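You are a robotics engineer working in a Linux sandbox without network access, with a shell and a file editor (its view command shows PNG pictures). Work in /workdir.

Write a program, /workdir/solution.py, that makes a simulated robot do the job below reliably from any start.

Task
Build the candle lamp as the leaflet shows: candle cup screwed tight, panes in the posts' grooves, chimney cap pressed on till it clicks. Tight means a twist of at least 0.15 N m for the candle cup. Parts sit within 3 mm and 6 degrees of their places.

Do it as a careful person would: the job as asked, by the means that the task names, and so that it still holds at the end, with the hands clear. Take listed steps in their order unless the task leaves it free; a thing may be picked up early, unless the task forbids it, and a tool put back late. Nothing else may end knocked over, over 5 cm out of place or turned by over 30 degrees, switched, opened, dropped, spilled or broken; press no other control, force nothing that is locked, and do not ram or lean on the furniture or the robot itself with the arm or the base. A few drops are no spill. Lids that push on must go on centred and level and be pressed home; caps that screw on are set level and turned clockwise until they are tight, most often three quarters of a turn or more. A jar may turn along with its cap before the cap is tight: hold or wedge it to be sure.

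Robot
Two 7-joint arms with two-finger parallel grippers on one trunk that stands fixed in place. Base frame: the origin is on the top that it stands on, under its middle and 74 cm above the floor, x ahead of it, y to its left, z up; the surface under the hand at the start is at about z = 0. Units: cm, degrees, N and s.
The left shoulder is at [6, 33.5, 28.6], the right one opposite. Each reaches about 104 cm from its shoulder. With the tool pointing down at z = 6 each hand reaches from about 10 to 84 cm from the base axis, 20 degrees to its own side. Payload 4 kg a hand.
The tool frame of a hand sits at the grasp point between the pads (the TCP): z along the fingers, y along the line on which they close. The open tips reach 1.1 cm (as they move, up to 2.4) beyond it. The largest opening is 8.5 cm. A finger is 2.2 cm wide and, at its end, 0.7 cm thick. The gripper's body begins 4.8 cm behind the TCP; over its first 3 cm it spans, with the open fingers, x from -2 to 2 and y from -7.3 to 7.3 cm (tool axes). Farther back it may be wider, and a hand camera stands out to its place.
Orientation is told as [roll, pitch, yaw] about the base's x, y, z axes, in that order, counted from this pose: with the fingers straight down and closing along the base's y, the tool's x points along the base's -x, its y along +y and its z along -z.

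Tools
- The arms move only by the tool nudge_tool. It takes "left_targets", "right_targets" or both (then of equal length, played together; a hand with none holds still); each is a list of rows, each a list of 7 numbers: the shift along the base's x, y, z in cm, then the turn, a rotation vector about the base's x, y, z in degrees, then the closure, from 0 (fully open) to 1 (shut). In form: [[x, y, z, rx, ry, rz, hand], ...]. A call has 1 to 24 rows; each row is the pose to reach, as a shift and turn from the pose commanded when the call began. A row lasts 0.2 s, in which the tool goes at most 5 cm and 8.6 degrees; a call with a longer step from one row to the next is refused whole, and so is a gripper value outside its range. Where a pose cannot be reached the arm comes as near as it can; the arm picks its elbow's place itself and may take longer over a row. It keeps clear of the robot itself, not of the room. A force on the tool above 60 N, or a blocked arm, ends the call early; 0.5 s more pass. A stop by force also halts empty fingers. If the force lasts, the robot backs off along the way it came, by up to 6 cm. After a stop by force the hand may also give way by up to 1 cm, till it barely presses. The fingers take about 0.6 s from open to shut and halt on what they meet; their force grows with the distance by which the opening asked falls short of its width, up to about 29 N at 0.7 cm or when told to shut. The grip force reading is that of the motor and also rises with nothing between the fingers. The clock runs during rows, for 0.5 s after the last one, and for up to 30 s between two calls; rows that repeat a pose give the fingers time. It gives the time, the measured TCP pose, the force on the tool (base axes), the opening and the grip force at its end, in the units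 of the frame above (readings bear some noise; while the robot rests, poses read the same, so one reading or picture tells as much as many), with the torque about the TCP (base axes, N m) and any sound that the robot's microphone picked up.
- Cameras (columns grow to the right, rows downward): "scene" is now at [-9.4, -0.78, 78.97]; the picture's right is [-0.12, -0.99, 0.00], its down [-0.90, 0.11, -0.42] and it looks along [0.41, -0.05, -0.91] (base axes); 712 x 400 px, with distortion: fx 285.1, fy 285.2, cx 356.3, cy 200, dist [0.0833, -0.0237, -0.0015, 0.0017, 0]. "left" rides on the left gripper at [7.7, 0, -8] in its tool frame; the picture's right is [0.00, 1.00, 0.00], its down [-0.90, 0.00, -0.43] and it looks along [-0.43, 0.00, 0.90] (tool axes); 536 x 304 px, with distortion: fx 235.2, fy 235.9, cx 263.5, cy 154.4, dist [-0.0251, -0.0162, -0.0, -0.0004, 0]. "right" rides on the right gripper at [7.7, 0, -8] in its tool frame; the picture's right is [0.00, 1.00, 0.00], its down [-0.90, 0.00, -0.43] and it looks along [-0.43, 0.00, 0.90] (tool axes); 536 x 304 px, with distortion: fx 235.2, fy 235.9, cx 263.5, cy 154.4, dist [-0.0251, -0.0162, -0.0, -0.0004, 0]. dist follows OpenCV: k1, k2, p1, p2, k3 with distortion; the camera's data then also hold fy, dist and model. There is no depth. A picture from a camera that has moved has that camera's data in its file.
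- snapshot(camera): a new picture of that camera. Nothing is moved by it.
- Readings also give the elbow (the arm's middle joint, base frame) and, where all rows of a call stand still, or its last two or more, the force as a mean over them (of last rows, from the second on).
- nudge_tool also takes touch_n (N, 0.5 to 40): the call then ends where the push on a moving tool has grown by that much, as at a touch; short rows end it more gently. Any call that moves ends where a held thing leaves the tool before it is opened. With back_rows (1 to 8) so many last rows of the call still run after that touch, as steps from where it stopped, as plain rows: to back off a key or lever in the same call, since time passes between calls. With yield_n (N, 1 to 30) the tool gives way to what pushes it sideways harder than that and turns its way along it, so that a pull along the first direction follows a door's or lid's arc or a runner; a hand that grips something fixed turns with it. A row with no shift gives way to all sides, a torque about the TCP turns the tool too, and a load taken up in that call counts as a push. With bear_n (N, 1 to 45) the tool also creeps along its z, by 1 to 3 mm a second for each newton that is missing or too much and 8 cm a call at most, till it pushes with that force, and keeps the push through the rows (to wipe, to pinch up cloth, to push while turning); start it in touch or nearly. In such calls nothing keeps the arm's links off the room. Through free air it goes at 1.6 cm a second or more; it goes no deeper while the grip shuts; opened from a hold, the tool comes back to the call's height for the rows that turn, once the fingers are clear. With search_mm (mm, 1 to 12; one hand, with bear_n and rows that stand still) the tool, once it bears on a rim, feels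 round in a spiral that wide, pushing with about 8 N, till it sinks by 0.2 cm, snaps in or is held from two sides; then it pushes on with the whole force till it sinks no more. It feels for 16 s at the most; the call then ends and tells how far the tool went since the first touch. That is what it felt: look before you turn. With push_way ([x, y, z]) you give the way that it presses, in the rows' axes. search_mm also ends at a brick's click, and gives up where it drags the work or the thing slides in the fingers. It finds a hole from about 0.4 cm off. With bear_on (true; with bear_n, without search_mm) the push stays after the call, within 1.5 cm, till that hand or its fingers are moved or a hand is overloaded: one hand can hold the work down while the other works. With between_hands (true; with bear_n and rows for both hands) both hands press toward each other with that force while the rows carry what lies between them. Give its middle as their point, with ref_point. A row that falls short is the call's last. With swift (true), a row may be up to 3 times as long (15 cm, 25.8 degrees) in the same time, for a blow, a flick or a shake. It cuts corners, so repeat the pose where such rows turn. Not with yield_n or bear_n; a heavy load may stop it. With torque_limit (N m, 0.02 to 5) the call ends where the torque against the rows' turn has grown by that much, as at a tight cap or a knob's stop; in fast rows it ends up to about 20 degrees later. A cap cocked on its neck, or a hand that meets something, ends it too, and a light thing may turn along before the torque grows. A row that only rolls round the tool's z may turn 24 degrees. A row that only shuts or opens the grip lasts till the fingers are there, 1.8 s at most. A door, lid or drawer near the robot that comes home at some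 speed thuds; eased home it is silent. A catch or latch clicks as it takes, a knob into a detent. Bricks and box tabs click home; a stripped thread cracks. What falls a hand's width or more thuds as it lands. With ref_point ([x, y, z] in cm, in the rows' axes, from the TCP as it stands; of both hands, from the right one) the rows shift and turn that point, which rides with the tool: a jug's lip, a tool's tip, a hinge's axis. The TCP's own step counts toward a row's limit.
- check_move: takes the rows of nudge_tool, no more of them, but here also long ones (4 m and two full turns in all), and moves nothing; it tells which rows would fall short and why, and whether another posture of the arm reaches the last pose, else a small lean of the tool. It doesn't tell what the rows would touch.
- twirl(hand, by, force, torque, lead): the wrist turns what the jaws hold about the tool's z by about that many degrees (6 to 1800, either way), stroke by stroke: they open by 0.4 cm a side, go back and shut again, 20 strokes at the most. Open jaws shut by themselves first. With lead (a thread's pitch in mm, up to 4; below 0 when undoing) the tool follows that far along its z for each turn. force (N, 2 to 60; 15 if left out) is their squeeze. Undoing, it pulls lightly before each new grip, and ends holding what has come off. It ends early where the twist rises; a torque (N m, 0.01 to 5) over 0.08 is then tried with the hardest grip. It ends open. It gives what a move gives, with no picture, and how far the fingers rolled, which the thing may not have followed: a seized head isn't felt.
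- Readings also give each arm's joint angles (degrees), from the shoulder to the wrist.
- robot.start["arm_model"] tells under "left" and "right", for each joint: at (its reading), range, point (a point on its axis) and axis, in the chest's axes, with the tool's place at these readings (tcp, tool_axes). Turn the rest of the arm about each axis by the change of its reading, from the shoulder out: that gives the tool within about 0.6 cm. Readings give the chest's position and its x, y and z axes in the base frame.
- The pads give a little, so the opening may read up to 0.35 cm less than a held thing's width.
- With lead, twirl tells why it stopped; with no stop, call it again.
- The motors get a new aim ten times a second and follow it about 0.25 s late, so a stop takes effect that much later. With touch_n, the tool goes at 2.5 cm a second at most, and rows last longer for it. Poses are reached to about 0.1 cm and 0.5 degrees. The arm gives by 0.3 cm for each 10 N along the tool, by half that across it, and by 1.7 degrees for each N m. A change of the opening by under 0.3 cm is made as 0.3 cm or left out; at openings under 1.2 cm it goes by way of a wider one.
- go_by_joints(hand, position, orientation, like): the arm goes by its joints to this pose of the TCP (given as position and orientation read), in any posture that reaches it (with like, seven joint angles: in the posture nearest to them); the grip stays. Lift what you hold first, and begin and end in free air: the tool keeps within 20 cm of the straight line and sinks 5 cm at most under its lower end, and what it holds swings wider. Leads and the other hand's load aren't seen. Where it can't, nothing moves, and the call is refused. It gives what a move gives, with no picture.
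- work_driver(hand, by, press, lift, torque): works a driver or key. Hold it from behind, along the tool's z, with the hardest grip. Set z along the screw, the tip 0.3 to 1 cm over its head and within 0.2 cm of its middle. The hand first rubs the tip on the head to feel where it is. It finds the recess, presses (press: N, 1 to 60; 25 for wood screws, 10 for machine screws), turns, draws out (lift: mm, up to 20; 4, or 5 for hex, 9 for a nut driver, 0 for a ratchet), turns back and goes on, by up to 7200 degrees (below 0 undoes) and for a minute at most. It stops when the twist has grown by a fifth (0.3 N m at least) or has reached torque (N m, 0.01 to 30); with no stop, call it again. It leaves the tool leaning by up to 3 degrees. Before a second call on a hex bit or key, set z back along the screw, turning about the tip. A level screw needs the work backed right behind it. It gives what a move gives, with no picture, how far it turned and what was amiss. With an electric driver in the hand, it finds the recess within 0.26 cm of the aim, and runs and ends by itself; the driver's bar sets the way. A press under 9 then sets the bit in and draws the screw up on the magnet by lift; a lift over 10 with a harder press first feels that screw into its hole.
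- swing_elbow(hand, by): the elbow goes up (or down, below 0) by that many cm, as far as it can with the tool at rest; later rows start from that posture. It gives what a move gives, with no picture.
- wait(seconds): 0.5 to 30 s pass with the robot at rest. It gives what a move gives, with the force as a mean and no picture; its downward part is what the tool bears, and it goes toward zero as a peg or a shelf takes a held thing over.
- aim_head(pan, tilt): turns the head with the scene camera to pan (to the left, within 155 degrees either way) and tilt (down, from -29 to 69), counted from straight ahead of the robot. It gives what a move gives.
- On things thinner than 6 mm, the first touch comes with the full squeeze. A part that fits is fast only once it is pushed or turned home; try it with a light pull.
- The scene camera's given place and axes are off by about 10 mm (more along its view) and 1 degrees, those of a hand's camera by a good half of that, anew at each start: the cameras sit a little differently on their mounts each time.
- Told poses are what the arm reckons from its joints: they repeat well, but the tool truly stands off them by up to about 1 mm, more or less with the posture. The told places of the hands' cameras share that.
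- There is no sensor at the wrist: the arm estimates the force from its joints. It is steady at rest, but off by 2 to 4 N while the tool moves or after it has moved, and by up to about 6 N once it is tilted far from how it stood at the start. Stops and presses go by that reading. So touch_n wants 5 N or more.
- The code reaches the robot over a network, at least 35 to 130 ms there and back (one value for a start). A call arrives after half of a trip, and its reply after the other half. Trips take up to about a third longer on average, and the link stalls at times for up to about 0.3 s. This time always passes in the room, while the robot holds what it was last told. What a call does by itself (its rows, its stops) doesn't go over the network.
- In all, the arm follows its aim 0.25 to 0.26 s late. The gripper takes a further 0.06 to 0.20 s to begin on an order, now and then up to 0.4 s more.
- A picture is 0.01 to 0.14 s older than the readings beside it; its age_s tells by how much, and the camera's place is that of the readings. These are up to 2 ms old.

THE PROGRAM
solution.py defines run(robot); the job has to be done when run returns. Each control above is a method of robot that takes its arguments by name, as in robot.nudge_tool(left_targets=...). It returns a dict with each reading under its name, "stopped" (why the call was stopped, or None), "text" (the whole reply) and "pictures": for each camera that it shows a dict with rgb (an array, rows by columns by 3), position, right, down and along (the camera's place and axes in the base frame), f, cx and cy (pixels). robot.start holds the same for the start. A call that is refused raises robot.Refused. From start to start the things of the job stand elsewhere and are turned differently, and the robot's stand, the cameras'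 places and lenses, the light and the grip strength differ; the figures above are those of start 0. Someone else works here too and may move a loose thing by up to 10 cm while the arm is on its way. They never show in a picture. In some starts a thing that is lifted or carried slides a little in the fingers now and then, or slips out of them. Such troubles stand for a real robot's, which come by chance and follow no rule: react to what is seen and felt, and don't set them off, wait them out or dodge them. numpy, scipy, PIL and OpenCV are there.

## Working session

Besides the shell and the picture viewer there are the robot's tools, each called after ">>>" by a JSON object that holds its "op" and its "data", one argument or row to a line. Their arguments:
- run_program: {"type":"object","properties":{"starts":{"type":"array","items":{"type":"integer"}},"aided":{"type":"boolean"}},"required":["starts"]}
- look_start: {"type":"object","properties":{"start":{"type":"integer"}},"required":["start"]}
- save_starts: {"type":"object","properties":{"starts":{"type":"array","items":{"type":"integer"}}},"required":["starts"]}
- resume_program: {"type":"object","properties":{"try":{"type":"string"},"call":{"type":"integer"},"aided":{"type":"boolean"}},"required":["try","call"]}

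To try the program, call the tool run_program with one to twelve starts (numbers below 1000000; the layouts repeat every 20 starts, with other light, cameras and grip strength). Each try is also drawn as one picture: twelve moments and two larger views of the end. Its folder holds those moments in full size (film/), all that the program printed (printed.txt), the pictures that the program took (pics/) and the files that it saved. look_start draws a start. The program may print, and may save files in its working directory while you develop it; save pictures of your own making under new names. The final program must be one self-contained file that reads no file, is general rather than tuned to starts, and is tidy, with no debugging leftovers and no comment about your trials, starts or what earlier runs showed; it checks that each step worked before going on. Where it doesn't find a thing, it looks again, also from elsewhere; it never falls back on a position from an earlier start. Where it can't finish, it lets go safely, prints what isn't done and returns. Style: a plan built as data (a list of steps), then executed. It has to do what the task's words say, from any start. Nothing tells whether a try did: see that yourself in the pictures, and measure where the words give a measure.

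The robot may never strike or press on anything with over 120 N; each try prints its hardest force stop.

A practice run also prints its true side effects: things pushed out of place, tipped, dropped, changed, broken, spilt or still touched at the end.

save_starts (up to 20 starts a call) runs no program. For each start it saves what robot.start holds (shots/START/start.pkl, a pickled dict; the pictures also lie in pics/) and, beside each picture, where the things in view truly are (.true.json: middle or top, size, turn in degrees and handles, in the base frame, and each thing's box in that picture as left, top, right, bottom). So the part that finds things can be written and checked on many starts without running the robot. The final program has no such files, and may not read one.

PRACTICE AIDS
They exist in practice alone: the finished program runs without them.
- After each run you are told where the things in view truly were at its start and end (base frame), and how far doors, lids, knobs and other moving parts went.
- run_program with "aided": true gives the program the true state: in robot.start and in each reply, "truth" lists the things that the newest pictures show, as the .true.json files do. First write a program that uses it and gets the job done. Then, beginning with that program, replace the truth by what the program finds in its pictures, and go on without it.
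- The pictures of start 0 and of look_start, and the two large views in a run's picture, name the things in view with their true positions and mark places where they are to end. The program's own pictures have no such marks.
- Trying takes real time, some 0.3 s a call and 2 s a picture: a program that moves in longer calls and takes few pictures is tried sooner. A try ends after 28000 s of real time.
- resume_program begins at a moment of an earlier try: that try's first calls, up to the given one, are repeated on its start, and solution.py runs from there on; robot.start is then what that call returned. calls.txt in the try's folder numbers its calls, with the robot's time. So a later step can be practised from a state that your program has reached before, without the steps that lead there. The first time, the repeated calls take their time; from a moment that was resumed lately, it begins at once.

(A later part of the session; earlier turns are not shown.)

```bash
cd /workdir && cat build.sh && wc -l src/* && cat src/a_geom.py src/b1_shapes.py src/b2_view.py
```

```text
#!/bin/bash
# dev build (with recorder) or, with "final", the tidy one
cd /workdir/src
if [ "$1" = final ]; then cat $(ls *.py | sort) | grep -v '#DEV$' > ../solution.py
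else cat $(ls *.py | sort) ../dev/rec.py ${1:+../dev/$1} > ../solution.py; fi
python3 -m py_compile ../solution.py
   72 src/a_geom.py
  113 src/b1_shapes.py
  176 src/b2_view.py
  153 src/c_arm.py
  146 src/d_space.py
  171 src/e_find.py
  112 src/f_bench.py
  117 src/g_choose.py
  357 src/h_skills.py
 1417 total
"""Builds the candle lamp: dish, cup, candle, posts, panes, top frame, roof and chimney cap.

Lengths are in cm and angles in degrees. A pose is a 4 x 4 matrix in the robot's base frame.
"""
from contextlib import suppress
from dataclasses import dataclass, replace
from functools import cached_property
from itertools import islice

import cv2
import numpy as np
from scipy.optimize import least_squares, linear_sum_assignment
from scipy.spatial.transform import Rotation


class Trouble(Exception):
    """A step did not go as planned."""


class Slipped(Trouble):
    """The held part has left the fingers."""


# ---------------------------------------------------------------- poses

def pose(x=0.0, y=0.0, z=0.0, yaw=0.0, pitch=0.0, roll=0.0):
    """The pose, or array of poses, with this place and these turns about z, y and x."""
    x, y, z, yaw, pitch, roll = np.broadcast_arrays(x, y, z, yaw, pitch, roll)
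    angles = np.stack([yaw, pitch, roll], -1).reshape(-1, 3)
    out = np.zeros(x.shape + (4, 4))
    out[..., :3, :3] = Rotation.from_euler('ZYX', angles, degrees=True).as_matrix().reshape(x.shape + (3, 3))
    out[..., :, 3] = np.stack([x, y, z, np.ones(x.shape)], -1)
    return out


def unpose(T):
    """x, y, z, yaw, pitch and roll of a pose."""
    return np.r_[T[:3, 3], Rotation.from_matrix(T[:3, :3]).as_euler('ZYX', degrees=True)]


def shifted(T, dx=0.0, dy=0.0, dz=0.0):
    return pose(dx, dy, dz) @ T


def carry(T, points):
    """Points given in the frame T (or in each of several), in the frame that T is given in."""
    return points @ np.swapaxes(T[..., :3, :3], -1, -2) + T[..., None, :3, 3]


def wrap(angle, period=360.0):
    return (angle + period / 2) % period - period / 2


def norm(v):
    return np.linalg.norm(v, axis=-1)


def unit(v):
    return v / np.maximum(norm(v), 1e-9)[..., None]


def turn_between(A, B):
    return Rotation.from_matrix(B[:3, :3] @ A[:3, :3].T).as_rotvec(degrees=True)


def tilt_of(T):
    return np.degrees(np.arccos(np.clip(T[2, 2], -1, 1)))


inv = np.linalg.inv
DOWN = np.diag([-1.0, 1.0, -1.0, 1.0])      # the tool's axes with the fingers straight down



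# ---------------------------------------------------------------- the parts' shapes

UP = np.array([0.0, 0.0, 1.0])


def ring(width, depth, z, corner=0.0, at=(0.0, 0.0)):
    """The outline of a rectangle with round corners, anticlockwise."""
    count = 1 if corner == 0 else 8 if 2 * corner > width - 1e-6 else 3
    angle = (np.arange(4 * count) + 0.5) * np.pi / 2 / count
    way = np.c_[np.cos(angle), np.sin(angle)]
    xy = np.sign(way) * [width / 2 - corner, depth / 2 - corner] + way * corner / np.cos(np.pi / 4 / count)
    return np.c_[xy + at, np.full(len(xy), z)]


def circle(diameter, z):
    return ring(diameter, diameter, z, diameter / 2)


class Shape:
    """Convex solids, which hide things, and points on their edges, which are looked for in pictures."""

    def __init__(self, spacing=0.4):
        self.spacing, self.solids, self.corners = spacing, [], []
        self.edges = np.zeros((0, 14))      # point, direction, two face normals, outline only, bright side

    def edge(self, a, b, face, other_face, outline=False, bright=0):
        count = max(1, round(norm(b - a) / self.spacing))
        points = a + (b - a) * (np.arange(count)[:, None] + 0.5) / count
        rest = np.r_[unit(b - a), face, other_face, outline, bright]
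        self.edges = np.vstack([self.edges, np.c_[points, np.tile(rest, (count, 1))]])
        return self

    def solid(self, low, high, edges='low high side', bright=0, hollow=False):
        """The solid between two outlines; bright is 1 if its top is brighter than what is next to it."""
        sides = unit(np.cross(np.roll(low, -1, 0) - low, high - low))
        normals = np.vstack([sides, UP, -UP])
        if not hollow:
            self.solids.append(np.c_[normals, (normals * np.vstack([low, high[0], low[0]])).sum(1)])
        self.corners.append(np.vstack([low, high]))
        for i, side in enumerate(sides):
            after = (i + 1) % len(low)
            if 'low' in edges:
                self.edge(low[i], low[after], side, -UP)
            if 'high' in edges:
                self.edge(high[i], high[after], side, UP, bright=bright)
            if 'side' in edges:
                self.edge(low[i], high[i], side, sides[i - 1], outline=len(low) > 4)
        return self

    def block(self, width, depth, low, high, corner=0.0, at=(0.0, 0.0), **options):
        return self.solid(ring(width, depth, low, corner, at), ring(width, depth, high, corner, at), **options)

    def cylinder(self, diameter, low, high, **options):
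        return self.solid(circle(diameter, low), circle(diameter, high), **options)

    def hole(self, outline, bright=-1):
        for a, b in zip(outline, np.roll(outline, -1, 0)):
            self.edge(a, b, UP, UP, bright=bright)
        return self


CORNERS = 4.1 * np.array([(-1, -1), (1, -1), (1, 1), (-1, 1)])      # a post at the n-th is turned by n quarters
RACKED = {'post rack': ('post', pose([-7.5, -2.5, 2.5, 7.5], [-2, 2, -2, 2], 1.3)),
          'pane rack': ('pane', pose([-7.5, -2.5, 2.5, 7.5], 0, 1.2, 90))}


def make_shapes():
    foot = Shape().block(11.4, 11.4, 0, 2.0, 0.5, edges='high', bright=1).cylinder(0.6, 2.0, 3.3, edges='')
    frame = Shape().block(11.4, 11.4, 0, 1.2, 0.5, edges='high', bright=1).hole(ring(5.2, 5.2, 1.2))
    for corner in CORNERS:
        foot.hole(ring(1, 1, 2.0, at=corner))
        frame.hole(ring(1.12, 1.12, 1.2, at=corner))
    post = Shape().block(1.8, 1.8, 1.1, 12.6, bright=1)
    post.block(0.9, 0.9, 0, 1.1, edges='low side').block(0.9, 0.9, 12.6, 13.7, edges='high side', bright=1)
    for out in np.eye(3)[:2]:
        for side in (-1, 1):
            lip = 0.9 * out + 0.21 * side * np.cross(UP, out)
            post.edge(lip + 1.1 * UP, lip + 12.6 * UP, out, out, bright=-side)
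    roof = Shape().block(12.4, 12.4, 0.8, 1.12, edges='high').cylinder(2.98, 3.7, 6.6, edges='high side')
    roof.solid(ring(12.4, 12.4, 1.12), ring(3.4, 3.4, 3.7), edges='side high')
    cap = Shape().cylinder(3.4, 0, 1.2, edges='low side').cylinder(4.38, 1.2, 1.3, edges='high')
    cap.solid(circle(4.38, 1.3), circle(0.6, 2.15), edges='side')
    dish = Shape().solid(circle(4.35, 0), circle(4.5, 0.9), edges='low high', hollow=True)
    dish.cylinder(4.3, 0, 0.2, edges='').hole(circle(4.14, 0.9), 0).hole(circle(0.72, 0.2)[::2], 0)
    cup = Shape().cylinder(1.6, 0, 1.6, edges='low side').cylinder(2.7, 1.6, 3.0).hole(circle(2.07, 3.0))
    pads = Shape(0.1).hole(carry(pose(1.1, 0, 0.3, pitch=90), ring(3.36, 1.15, 0)), bright=0)
    return {'pads': pads, 'foot': foot, 'frame': frame, 'post': post, 'roof': roof, 'cap': cap, 'dish': dish, 'cup': cup,
            'candle': Shape().cylinder(2.0, 0, 4.52), 'pane': Shape().block(7.1, 0.3, 0, 11.3),
            'post rack': Shape(0.6).block(19, 7.5, 0, 2.4, 0.5, edges='low high'),
            'pane rack': Shape(0.6).block(20, 9, 0, 2.8, 0.5, edges='low high')}


SHAPES = make_shapes()


class Part:
    """A thing with a pose: in the base frame, or in that of the part or arm that carries it."""

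    def __init__(self, kind, local, parent=None, shape=None):
        self.kind, self.shape, self.local, self.parent = kind, SHAPES.get(kind, shape), local, parent
        self.dips = [[], [], [], []]        # of a post: how dark a line each of its faces has shown

    @property
    def at(self):
        return self.local if self.parent is None else self.parent.at @ self.local

    def hand_to(self, parent):
        self.local, self.parent = self.at if parent is None else inv(parent.at) @ self.at, parent

    def rides_on(self, other):
        return self is other or self.parent is other or isinstance(self.parent, Part) and self.parent.rides_on(other)


# ---------------------------------------------------------------- pictures and fitting shapes to them

def finger_shape(opening):
    """Boxes in the tool frame that cover the fingers as the hand's camera sees them."""
    y, tip, hand = opening / 2, tip_length(opening), Shape()
    for s in (-1, 1):
        hand.solid(ring(2.4, 1.5, tip - 3.9, at=(0, s * (y + 0.7))), ring(2.4, 0.9, tip + 0.1, at=(0, s * (y + 0.4))), '')
        hand.solid(ring(4.0, 8.0, -7.5, at=(0, s * 4.2)), ring(3.2, 3.0, tip - 3.6, at=(0, s * (y + 1.4))), '')
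    return hand


def tones_of(colours, table):
    """Brightness, redness and yellowness against the table's colour; shade is warmer than full light."""
    ratio = np.log((colours.clip(0) + 6) / (table + 6))
    mix = np.array([[1 / 3, 1, 0], [1 / 3, -1, 1], [1 / 3, 0, -1]]) + np.array([0, 0.06, 0.11]) / 3
    return (ratio @ mix).astype(np.float32)


class View:
    """A picture with its camera; mount is the part that stands for the error of the camera's told pose."""

    def __init__(self, picture, mount, hand=None):
        self.rgb, self.mount = picture['rgb'], mount
        self.hand = hand                        # the tool's pose and the opening, for a hand's camera
        self.lens = np.array([picture['f'], picture.get('fy', picture['f'])]), np.array([picture['cx'], picture['cy']])
        self.bend = np.array(picture.get('dist', np.zeros(5)), float)
        self.told = np.eye(4)
        axes = np.array([picture['right'], picture['down'], picture['along']], float).T
        self.told[:3, :3], self.told[:3, 3] = Rotation.from_matrix(axes).as_matrix(), picture['position']
        self.fingers = [] if hand is None else [Part('fingers', hand[0], shape=finger_shape(hand[1]))]

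    @property
    def at(self):
        return self.told @ self.mount.local

    def pixels(self, points, frame=np.eye(4)):
        """Where points given in that frame show; those behind or far beside the camera fall outside."""
        q = carry(inv(self.at) @ frame, points)
        xy = np.clip(q[..., :2] / np.maximum(q[..., 2:], 1e-3), -1.7, 1.7)
        x, y = xy[..., 0], xy[..., 1]
        k1, k2, p1, p2, k3 = self.bend
        r = np.minimum(x * x + y * y, 3.0)
        scale = 1 + r * (k1 + r * (k2 + r * k3))
        bent = np.stack([x * scale + 2 * p1 * x * y + p2 * (r + 2 * x * x),
                         y * scale + 2 * p2 * x * y + p1 * (r + 2 * y * y)], -1)
        return bent * self.lens[0] + self.lens[1]

    def inside(self, uv, margin=2):
        return ((uv > margin) & (uv < np.array(self.rgb.shape[1::-1]) - 1 - margin)).all(-1)

    def colours(self, uv, image=None):
        image = self.rgb.astype(np.float32) if image is None else image
        grid = uv.reshape(-1, uv.shape[-2], 2).astype(np.float32)
        out = cv2.remap(image, grid, None, cv2.INTER_CUBIC, borderMode=cv2.BORDER_REPLICATE)
        return out.reshape(uv.shape[:-1] + image.shape[2:])

    def sees(self, points, things):
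        """Which of the points are in the picture and not hidden by the fingers or the things."""
        seen = self.inside(self.pixels(points))
        for thing in things + self.fingers:
            index = np.flatnonzero(seen)
            back = inv(thing.at)
            start, eye = carry(back, points[index]), (back @ self.at)[:3, 3]
            for planes in thing.shape.solids if len(index) else ():
                depth = planes[:, 3] - 0.03 - start @ planes[:, :3].T
                rate = (eye - start) @ planes[:, :3].T
                share = depth / np.where(np.abs(rate) < 1e-9, 1e-9, rate)
                enter = np.where(rate < 0, share, 0).max(1)
                leave = np.where(rate >= 0, share, 1).min(1)
                seen[index[enter < leave]] = False
        return seen

    def covered_by(self, things):
        """The pixels in which these things or the fingers show."""
        mask = np.zeros(self.rgb.shape[:2], np.uint8)
        for thing in things + self.fingers:
            for corners in thing.shape.corners:
                if thing in self.fingers or carry(inv(self.at) @ thing.at, corners)[:, 2].min() > 1:
                    cv2.fillConvexPoly(mask, cv2.convexHull(np.rint(self.pixels(corners, thing.at)).astype(np.int32)), 1)
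        return mask > 0

    def from_above(self, image, z, hidden):
        """The image laid on the map at this height, and the cells that it shows."""
        uv = self.pixels(np.stack([MAP_X, MAP_Y, np.full(MAP_X.shape, z)], -1))
        return self.colours(uv, image), self.inside(uv) & (self.colours(uv, hidden.astype(np.float32)) < 0.1)

    @cached_property
    def tones(self):
        return tones_of(cv2.GaussianBlur(self.rgb.astype(np.float32), (0, 0), 0.7), self.mount.table)

    def visible_edges(self, part, things):
        edges, frame = part.shape.edges, part.at
        sight = unit((inv(frame) @ self.at)[:3, 3] - edges[:, :3])
        front, other = (edges[:, 6:9] * sight).sum(1) > 0, (edges[:, 9:12] * sight).sum(1) > 0
        keep = np.where(edges[:, 12] > 0, front != other, front | other)
        edges = edges[keep & (np.abs((edges[:, 3:6] * sight).sum(1)) < 0.985)]
        return edges[self.sees(carry(frame, edges[:, :3]), things)]

    def steps_near(self, edges, frame, reach):
        """For each edge point: its pixel, its normal, and the offsets and strengths of colour steps along that."""
        uv = self.pixels(edges[:, :3], frame)
        along = unit(self.pixels(edges[:, :3] + 0.01 * edges[:, 3:6], frame) - uv)
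        normal = np.c_[along[:, 1], -along[:, 0]]
        offsets = np.arange(-np.ceil(reach) - 2, np.ceil(reach) + 2.1, 0.5)
        line = uv[:, None] + offsets[:, None] * normal[:, None]
        strip = self.colours(np.stack([line + k * along[:, None] for k in (-1, 0, 1)])).mean(0)
        change = (strip[:, 3:] + strip[:, 2:-1] - strip[:, 1:-2] - strip[:, :-3]) / 2
        size = norm(change)
        left, middle, right = size[:, :-2], size[:, 1:-1], size[:, 2:]
        where = offsets[2:-3] + 0.25 + 0.25 * (left - right) / np.minimum(left - 2 * middle + right, -1e-6)
        contrast = middle / (norm(strip[:, 2:-3] + strip[:, 3:-2]) / 2 + 40)
        wrong_way = change[:, 1:-1].sum(-1) * edges[:, 13:] < 0
        strength = np.clip((contrast - 0.02) / 0.1, 0, 1) * (middle >= left) * (middle > right)
        strength = strength * np.where(wrong_way, 0.1, 1) * self.inside(line[:, 2:-3], 1)
        best = np.argsort(-strength * (1 + contrast), 1)[:, :3 + int(reach) // 2]
        return uv, normal, np.take_along_axis(where, best, 1), np.take_along_axis(strength, best, 1)


def agreement(moves, offsets, strengths, blur):
    """How well each colour step agrees with its edge point, once that has moved so far along its normal."""
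    return strengths * np.exp(-0.5 * ((offsets - moves[..., None]) / blur) ** 2)


def fit(views, things, free, search=True, parts=None):
    """Moves the free parts until their edges lie on those in the views, and gives the share that then does.

    free maps a part to how unsure its pose is: along its own x, y and z, and in yaw, pitch and roll.
    """
    parts = parts or [thing for thing in things if any(thing.rides_on(moved) for moved in free)]
    first = {part: part.local for part in free}
    axes = [(part, k, doubt[k]) for part, doubt in free.items() for k in range(6) if doubt[k]]
    random = np.random.default_rng(0)

    def put(x):
        change = {part: np.zeros(6) for part in free}
        for (part, k, doubt), value in zip(axes, x):
            change[part][k] = doubt * value
        for part in free:
            part.local = first[part] @ pose(*change[part])

    x, share = np.zeros(len(axes)), 0.0
    for spread in (1.0, 0.3, 0, 0) if search else (0, 0):
        groups = [(view, part, view.visible_edges(part, things)) for view in views for part in parts]
        groups += [(view, Part('pads', view.hand[0]), SHAPES['pads'].edges)
                   for view in views if view.mount in free and view.hand[1] < 0.05]
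        groups = [group for group in groups if len(group[2])]
        if not groups:
            return 0.0
        spots = []
        for nudge in np.vstack([0.01 * np.eye(len(x)), 0 * x]):
            put(x + nudge)
            spots.append(np.vstack([view.pixels(edges[:, :3], part.at) for view, part, edges in groups]))
        rates = (np.array(spots[:-1]) - spots[-1]) / 0.01
        reach = float(np.clip(2.2 * spread * np.percentile(np.sqrt((rates ** 2).sum((0, 2)) / 2), 80), 3, 24))
        found = [view.steps_near(edges, part.at, reach) for view, part, edges in groups]
        _, normals, offsets, strengths = (np.concatenate(column) for column in zip(*found))
        J = (rates * normals).sum(-1).T
        weight = min(1.0, 60 / len(J))
        tries = np.zeros((1, len(x)))
        if spread:
            tries = random.normal(size=(1200, len(x))) * spread * random.uniform(0.2, 1.3, (1200, 1))
            some = slice(None, None, 1 + len(J) // 250)
            merit = agreement(tries @ J[some].T, offsets[some], strengths[some], max(1.2, reach / 8)).max(-1).mean(-1)
            tries = np.vstack([tries[np.argsort(-merit)[:10]], 0 * x])
        for blur in (1.5, 1.2, 0.9, 0.7, 0.6, 0.6):
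            match = agreement(tries @ J.T, offsets, strengths, blur)
            match = weight * match / (match.sum(-1, keepdims=True) + 0.1) / 0.35 ** 2
            stiffness = np.einsum('tn,ni,nj->tij', match.sum(-1), J, J) + np.eye(len(x))
            tries = np.linalg.solve(stiffness, ((match * offsets).sum(-1) @ J - x)[..., None])[..., 0]
        shares = agreement(tries @ J.T, offsets, strengths, 0.7).max(-1).mean(-1)
        best = (shares - 0.004 * ((x + tries) ** 2).sum(1)).argmax()
        x, share = x + tries[best], shares[best]
        put(x)
    return float(share)
```

```bash
cd /workdir && cat src/c_arm.py src/d_space.py
```

```text
# ---------------------------------------------------------------- the arms

SHOULDER = {'left': np.array([6.0, 33.5, 28.6]), 'right': np.array([6.0, -33.5, 28.6])}
UPPER_ARM, FOREARM, HAND = 42.08, 31.43, 30.95
FULL_OPENING = 8.5


def posture(side, T, swivel=8.0):
    """Joint angles, elbow and wrist for tool poses, with the elbow up and swung a little outward."""
    mirror = np.array([1.0, -1.0 if side == 'left' else 1.0, 1.0])
    R = T[..., :3, :3] * mirror[:, None] * mirror
    reach = T[..., :3, 3] * mirror - HAND * R[..., 2] - SHOULDER['right']
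    span = norm(reach)[..., None]
    q4 = np.degrees(np.arccos(np.clip((span[..., 0] ** 2 - UPPER_ARM ** 2 - FOREARM ** 2)
                                      / (2 * UPPER_ARM * FOREARM), -1, 1)))
    ahead = reach / span
    up = unit([0, 0, 1.0] - ahead[..., 2:] * ahead)
    along = np.minimum((span ** 2 + UPPER_ARM ** 2 - FOREARM ** 2) / (2 * span), UPPER_ARM)
    swing = np.cos(np.radians(swivel)) * up + np.sin(np.radians(swivel)) * np.cross(ahead, up)
    elbow = along * ahead + np.sqrt(UPPER_ARM ** 2 - along ** 2) * swing
    q1 = np.degrees(np.arctan2(elbow[..., 1], elbow[..., 0]))
    q2 = np.degrees(np.arccos(np.clip(elbow[..., 2] / UPPER_ARM, -1, 1)))
    backward = np.abs(wrap(q1 - np.degrees(np.arctan2(reach[..., 1], reach[..., 0])))) > 100
    q1, q2 = np.where(backward, wrap(q1 + 180), q1), np.where(backward, -q2, q2)
    upper = pose(yaw=q1, pitch=q2)[..., :3, :3]
    fore = np.einsum('...ij,...i->...j', upper, reach - elbow)
    q3 = -np.degrees(np.arctan2(fore[..., 1], fore[..., 0]))
    W = np.swapaxes(upper @ pose(yaw=-q3, pitch=q4)[..., :3, :3], -1, -2) @ R * [-1, -1, 1]
    q5 = -np.degrees(np.arctan2(W[..., 1, 2], W[..., 0, 2]))
    q6 = np.degrees(np.arccos(np.clip(W[..., 2, 2], -1, 1)))
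    q7 = -np.degrees(np.arctan2(W[..., 2, 1], -W[..., 2, 0]))
    return (np.stack([q1, q2, q3, q4, q5, q6, q7], -1),
            (elbow + SHOULDER['right']) * mirror, (reach + SHOULDER['right']) * mirror)


def links(T, elbow, wrist):
    """Points along the forearm and the hand."""
    share = np.linspace(0, 1, 5)[:, None]
    elbow, wrist, tcp = elbow[..., None, :], wrist[..., None, :], T[..., None, :3, 3]
    return np.concatenate([elbow + share * (wrist - elbow), wrist + share[1:] * (tcp - wrist)], -2)


def slack_of(side, T):
    """How much the arm keeps of a comfortable distance from its joints' ends and the other arm's shoulder.

    1 is all of it, below 0 none.
    """
    q, elbow, wrist = posture(side, T)
    low, low_ease = np.array([[-165, -115, -165, 14, -125, 12, -166], [20, 15, 20, 16, 40, 20, 25]])
    high, high_ease = np.array([[165, 115, 165, 143.5, 125, 114, 166], [20, 15, 20, 5, 40, 10, 25]])
    apart = links(T, elbow, wrist) - SHOULDER[side] * [1, -1, 1]
    apart[..., 2] = np.minimum(apart[..., 2], 0)
    joints = np.minimum((q - low) / low_ease, (high - q) / high_ease).min(-1)
    return np.minimum(np.minimum(joints, (norm(apart).min(-1) - 13) / 3), 1.0)


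def tip_length(opening):
    """How far the finger tips stand beyond the TCP."""
    return -3.27 + np.sqrt(5.712 ** 2 - (opening / 2 - 0.49) ** 2)


def between(A, B, step=4.8, turn=8.3, yaw_laps=0):
    """Poses from A (left out) to B in even steps; yaw_laps adds whole turns about the vertical."""
    a, b = unpose(A @ DOWN), unpose(B @ DOWN)
    change = np.r_[b[:3] - a[:3], wrap(b[3:] - a[3:]) + [360 * yaw_laps, 0, 0]]
    count = max(1, int(np.ceil(max(norm(change[:3]) / step, norm(change[3:]) / turn) - 1e-6)))
    return list(pose(*(a + np.arange(1, count + 1)[:, None] / count * change).T) @ DOWN)


class Arm:
    """One arm: its readings, the pose last commanded, and what it holds."""

    def __init__(self, robot, side):
        self.robot, self.side = robot, side
        self.mount = Part('mount', np.eye(4))   # how its camera's true pose differs from the told one
        self.held = None                        # the part in the fingers
        self.failures = []                      # tool poses that it has not reached or that did not work
        self.sounds = []
        self.read(robot.start)
        self.aim = self.at.copy()
        self.opening = self.width

    def read(self, reply):
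        roll, pitch, yaw = reply[self.side + '_orientation']
        self.at = pose(*reply[self.side + '_position'], yaw, pitch, roll) @ DOWN
        self.width = reply[self.side + '_grip_width']
        self.force = np.array(reply[self.side + '_contact_force'], float)
        self.joints = np.array(reply[self.side + '_joint angles'], float)
        self.elbow = np.array(reply[self.side + '_elbow'], float)
        if reply.get('heard'):
            self.sounds.append(str(reply['heard']))

    def play(self, poses, **options):
        """Runs through the poses, one a row. Gives None, or 'touch', 'short' or 'stop' if it ended early."""
        poses = [T for A, B in zip([self.aim, *poses], poses) for T in between(A, B, 4.95, 8.5)]
        closure = float(np.clip(1 - self.opening / FULL_OPENING, 0, 1))
        while poses:
            rows, turned, last = [], 0.0, self.aim
            for T in poses[:24]:
                turned += norm(turn_between(last, T))
                if turned > 175:
                    break
                rows.append([*map(float, np.r_[T[:3, 3] - self.aim[:3, 3], turn_between(self.aim, T)]), closure])
                last = T
            reply = self.robot.nudge_tool(**{self.side + '_targets': rows}, **options)
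            self.read(reply)
            if reply['stopped'] and "on the row's line" in reply['stopped']:
                way = last[:3, 3] - self.aim[:3, 3]
                got = (self.at[:3, 3] - self.aim[:3, 3]) @ way / max(way @ way, 1e-9)
                self.aim = shifted(self.aim, *(got * way))
                return 'touch'
            if reply['stopped'] or any('out of reach' in key for key in reply):
                self.aim = self.at.copy()
                if self.held and 'left the tool' in (reply['stopped'] or ''):
                    raise Slipped('the %s slipped out' % self.held.kind)
                return 'stop' if reply['stopped'] else 'short'
            self.aim, poses = last, poses[len(rows):]
        return None

    def move(self, T, step=4.8, settle=0, **options):
        return self.play(between(self.aim, T, step) + [T] * settle, **options)

    def rise(self, dz, step=4.8, **options):
        return self.move(shifted(self.aim, dz=dz), step, **options)

    def grip(self, opening):
        self.opening = opening
        return self.play([self.aim])

    def raise_elbow(self):
        """Turning the hand swings the elbow aside; this puts it back up."""
        sunk = posture(self.side, self.aim)[1][2] - self.elbow[2]
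        if sunk > 2.5:
            self.read(self.robot.swing_elbow(hand=self.side, by=float(sunk)))

    def look(self):
        picture = self.robot.snapshot(camera=self.side)['pictures'][self.side]
        return View(picture, self.mount, (self.at, self.width))

    def jump(self, T):
        """Goes by the joints, which also gives the arm its usual posture."""
        x, y, z, yaw, pitch, roll = map(float, unpose(T @ DOWN))
        try:
            reply = self.robot.go_by_joints(hand=self.side, position=[x, y, z], orientation=[roll, pitch, yaw],
                                            like=[float(q) for q in posture(self.side, T)[0]])
        except self.robot.Refused:
            return False
        self.read(reply)
        arrived = not reply['stopped'] and norm(self.at[:3, 3] - T[:3, 3]) < 0.4
        self.aim = T.copy() if arrived else self.at.copy()
        return arrived


# ---------------------------------------------------------------- free space and travel

CELL = 0.5
TALLEST = 26.5      # the height of the leaflets
MAP_X, MAP_Y = np.meshgrid(np.arange(-25, 75, CELL), np.arange(-100, 100, CELL), indexing='ij')


def body_heights():
    """The robot's own mast and arm columns as a height map."""
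    heights = np.zeros(MAP_X.shape)
    heights[np.hypot(MAP_X - 1, MAP_Y) < 6.5] = 12
    heights[(MAP_X < 9) & (MAP_X > -12) & (np.abs(MAP_Y) < 3.5)] = 14
    pole = (MAP_X < 4) & (MAP_X > -12) & (np.abs(MAP_Y) < 2.5)
    heights[pole] = 14 + 5 * (4 - MAP_X[pole])
    for shoulder in SHOULDER.values():
        heights[np.hypot(MAP_X - shoulder[0], MAP_Y - shoulder[1]) < 5.2] = 36
    return heights


def heights_of(things):
    heights = np.zeros(MAP_X.shape)
    for thing in things:
        for corners in thing.shape.corners:
            points = carry(thing.at, corners)
            cells = np.rint((points[:, 1::-1] - [MAP_Y[0, 0], MAP_X[0, 0]]) / CELL * 16).astype(np.int32)
            outline = cv2.fillConvexPoly(np.zeros(MAP_X.shape, np.uint8), cv2.convexHull(cells), 1, shift=4)
            heights = np.maximum(heights, outline * points[:, 2].max())
    return heights


def hand_balls(opening):
    """Balls (x, y, z, radius) in the tool frame that cover fingers, gripper, camera and wrist."""
    y, tip = opening / 2, tip_length(opening)
    pivot = np.array([0, 5.2 + 0.08 * opening, -6.6 - 0.2 * opening, 1.6])
    knuckle = np.array([0, y + 2.1, tip - 5.5, 1.4])
    half = [(x, y + 0.35, tip - 0.4, 0.4) for x in (-0.7, 0, 0.7)]
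    half += [(x, y + 0.68, tip - back, 0.7) for x in (-0.45, 0.45) for back in (1.3, 2.4, 3.6)]
    half += [knuckle, (knuckle + pivot) / 2, pivot, (0, 1.6, -6.8, 2), (0, 2.2, -8.5, 2.1),
             (7.9, 1.2, -9.9, 1.9), (6.2, 2.5, -15.2, 2)]
    middle = [(-4.3, 0, -9.6, 1.9), (5.3, 0, -11.5, 1), (0, 0, -12, 4.2), (0, 0, -16, 4), (0, 0, -20, 4),
              (0, 0, -25, 4.6), (0, 0, -31, 5)]
    return np.vstack([half, np.array(half) * [1, -1, 1, 1], middle])


class Space:
    """Distances to what stands on the table, from a map of its heights."""

    def __init__(self, heights):
        heights = np.ceil(np.minimum(heights, 60) * 2) / 2
        heights = np.where(heights > 22, np.ceil(heights / 3) * 3, heights)
        self.levels = np.unique(heights[heights > 0])
        self.gaps = np.stack([cv2.distanceTransform((heights < level).astype(np.uint8), cv2.DIST_L2, 5)
                              for level in self.levels], -1) * CELL - CELL / 2

    def clearance(self, T, balls, table=True):
        """The smallest gap between the balls, riding with each tool pose, and the table or anything on it."""
        points = carry(T, balls[:, :3])
        i = np.clip(np.rint((points[..., 0] - MAP_X[0, 0]) / CELL).astype(int), 0, MAP_X.shape[0] - 1)
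        j = np.clip(np.rint((points[..., 1] - MAP_Y[0, 0]) / CELL).astype(int), 0, MAP_X.shape[1] - 1)
        beside, above = self.gaps[i, j], (points[..., 2:] - self.levels).astype(np.float32)
        gap = np.where(beside > 0, np.hypot(beside, np.maximum(above, 0)), np.maximum(above, -1)).min(-1)
        gap = np.where(table | (balls[:, 3] > 1), np.minimum(gap, points[..., 2]), gap)
        return (gap - balls[:, 3]).min(-1)


def routes(start, goal, height, side):
    """Ways from start to goal that rise to this height, cross over and come down."""
    up = shifted(start, dz=max(0.0, height - start[2, 3]))
    over = shifted(goal, dz=max(0.0, height - goal[2, 3]))
    first = between(start, up) + [up] if up[2, 3] > start[2, 3] + 0.5 else []
    last = [over] + between(over, goal) if over[2, 3] > goal[2, 3] + 0.5 else []
    up, over = (up if first else start), (over if last else goal)
    chord = (over - up)[:2, 3]
    across = unit(np.array([-chord[1], chord[0]]))
    for laps in (0, -1, 1):
        for bulge in (0, 7, -7, 15, -15) if norm(chord) > 12 else (0,):
            middle = np.array(between(up, over, 4.8 / (1 + 3.2 * abs(bulge) / max(norm(chord), 1)), yaw_laps=laps))
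            share = np.arange(1, len(middle) + 1) / len(middle)
            middle[:, :2, 3] += bulge * np.sin(np.pi * share)[:, None] * across
            yield np.array(first + list(middle) + last), len(first), len(first) + len(middle)


def best_route(arm, goal, space, balls):
    """The shortest of the ways that keep clear of everything and within the joints' limits, and its fault."""
    best = (np.inf, None)
    ends = min(space.clearance(np.array([arm.aim, goal]), balls).min(), 2.0)
    lowest = min(arm.aim[2, 3], goal[2, 3])
    for height in np.arange(lowest, max(arm.aim[2, 3], goal[2, 3], 42) + 1, 3.0):
        for path, begin, end in routes(arm.aim, goal, height, arm.side):
            if len(path) * 0.02 > best[0]:
                continue
            rolls = np.r_[arm.joints[6], posture(arm.side, path)[0][:, 6]]
            slack = slack_of(arm.side, path).min() - (np.abs(np.diff(rolls)).max() > 120) * 5
            gaps = space.clearance(path, balls)
            wanted = np.full(len(path), ends - 0.1)
            wanted[begin:end - 1] = 2.5
            fault = max(0.0, (wanted - gaps).max()) + 3 * max(0.0, -slack)
            cost = fault + len(path) * 0.02
            if cost < best[0]:
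                best = (cost, path, gaps.min(), slack)
    return best[1:]


def make_room(other, arm, path, space):
    """Moves the other arm to its own side if this path comes near it."""
    busy = links(path[::2], *posture(arm.side, path[::2])[1:]).reshape(-1, 3)

    def distance(T):
        return norm(links(T, *posture(other.side, T)[1:])[..., None, :] - busy).min((-1, -2))

    if distance(other.aim) > 22:
        return
    outward = 1 if other.side == 'left' else -1
    bearing = outward * np.arange(10, 131, 15.0)
    x, y, _ = SHOULDER[other.side]
    spots = pose(x + 30 * np.cos(np.radians(bearing)), y + 30 * np.sin(np.radians(bearing)), 38, bearing + 180) @ DOWN
    merit = np.minimum(distance(spots), 30) - 0.02 * np.abs(bearing)
    if merit.max() > distance(other.aim) + 2:
        travel(other, spots[merit.argmax()], space)


def travel(arm, goal, space, other=None):
    """Takes the tool, and what it holds, to the goal through free air."""
    balls = hand_balls(max(arm.opening, arm.width))
    if arm.held:
        shape = arm.held.shape
        points = np.vstack([shape.edges[::5, :3]] + [corners[::1 + len(corners) // 16] for corners in shape.corners])
        balls = np.vstack([balls, np.c_[carry(inv(arm.at) @ arm.held.at, points), np.full(len(points), 0.1)]])
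    path, _, slack = best_route(arm, goal, space, balls)
    if other is not None:
        make_room(other, arm, path, space)
    start, ended = arm.aim, 'short'
    if slack > -0.3:
        ended = arm.play([*path, goal])
    if ended is None:
        return arm.raise_elbow()
    if ended == 'short':
        height = 27 - min(0.0, (carry(arm.aim, balls[:, :3])[:, 2] - arm.aim[2, 3]).min())
        arm.rise(max(0.0, height - arm.aim[2, 3]))
        for above in (height, height - 4, height - 8):
            if arm.at[2, 3] > height - 6 and arm.jump(shifted(goal, dz=max(0.0, above - goal[2, 3]))):
                if arm.move(goal, settle=1) is None:
                    return
    arm.failures += [start, goal]
    raise Trouble('the %s arm does not get through' % arm.side)
```

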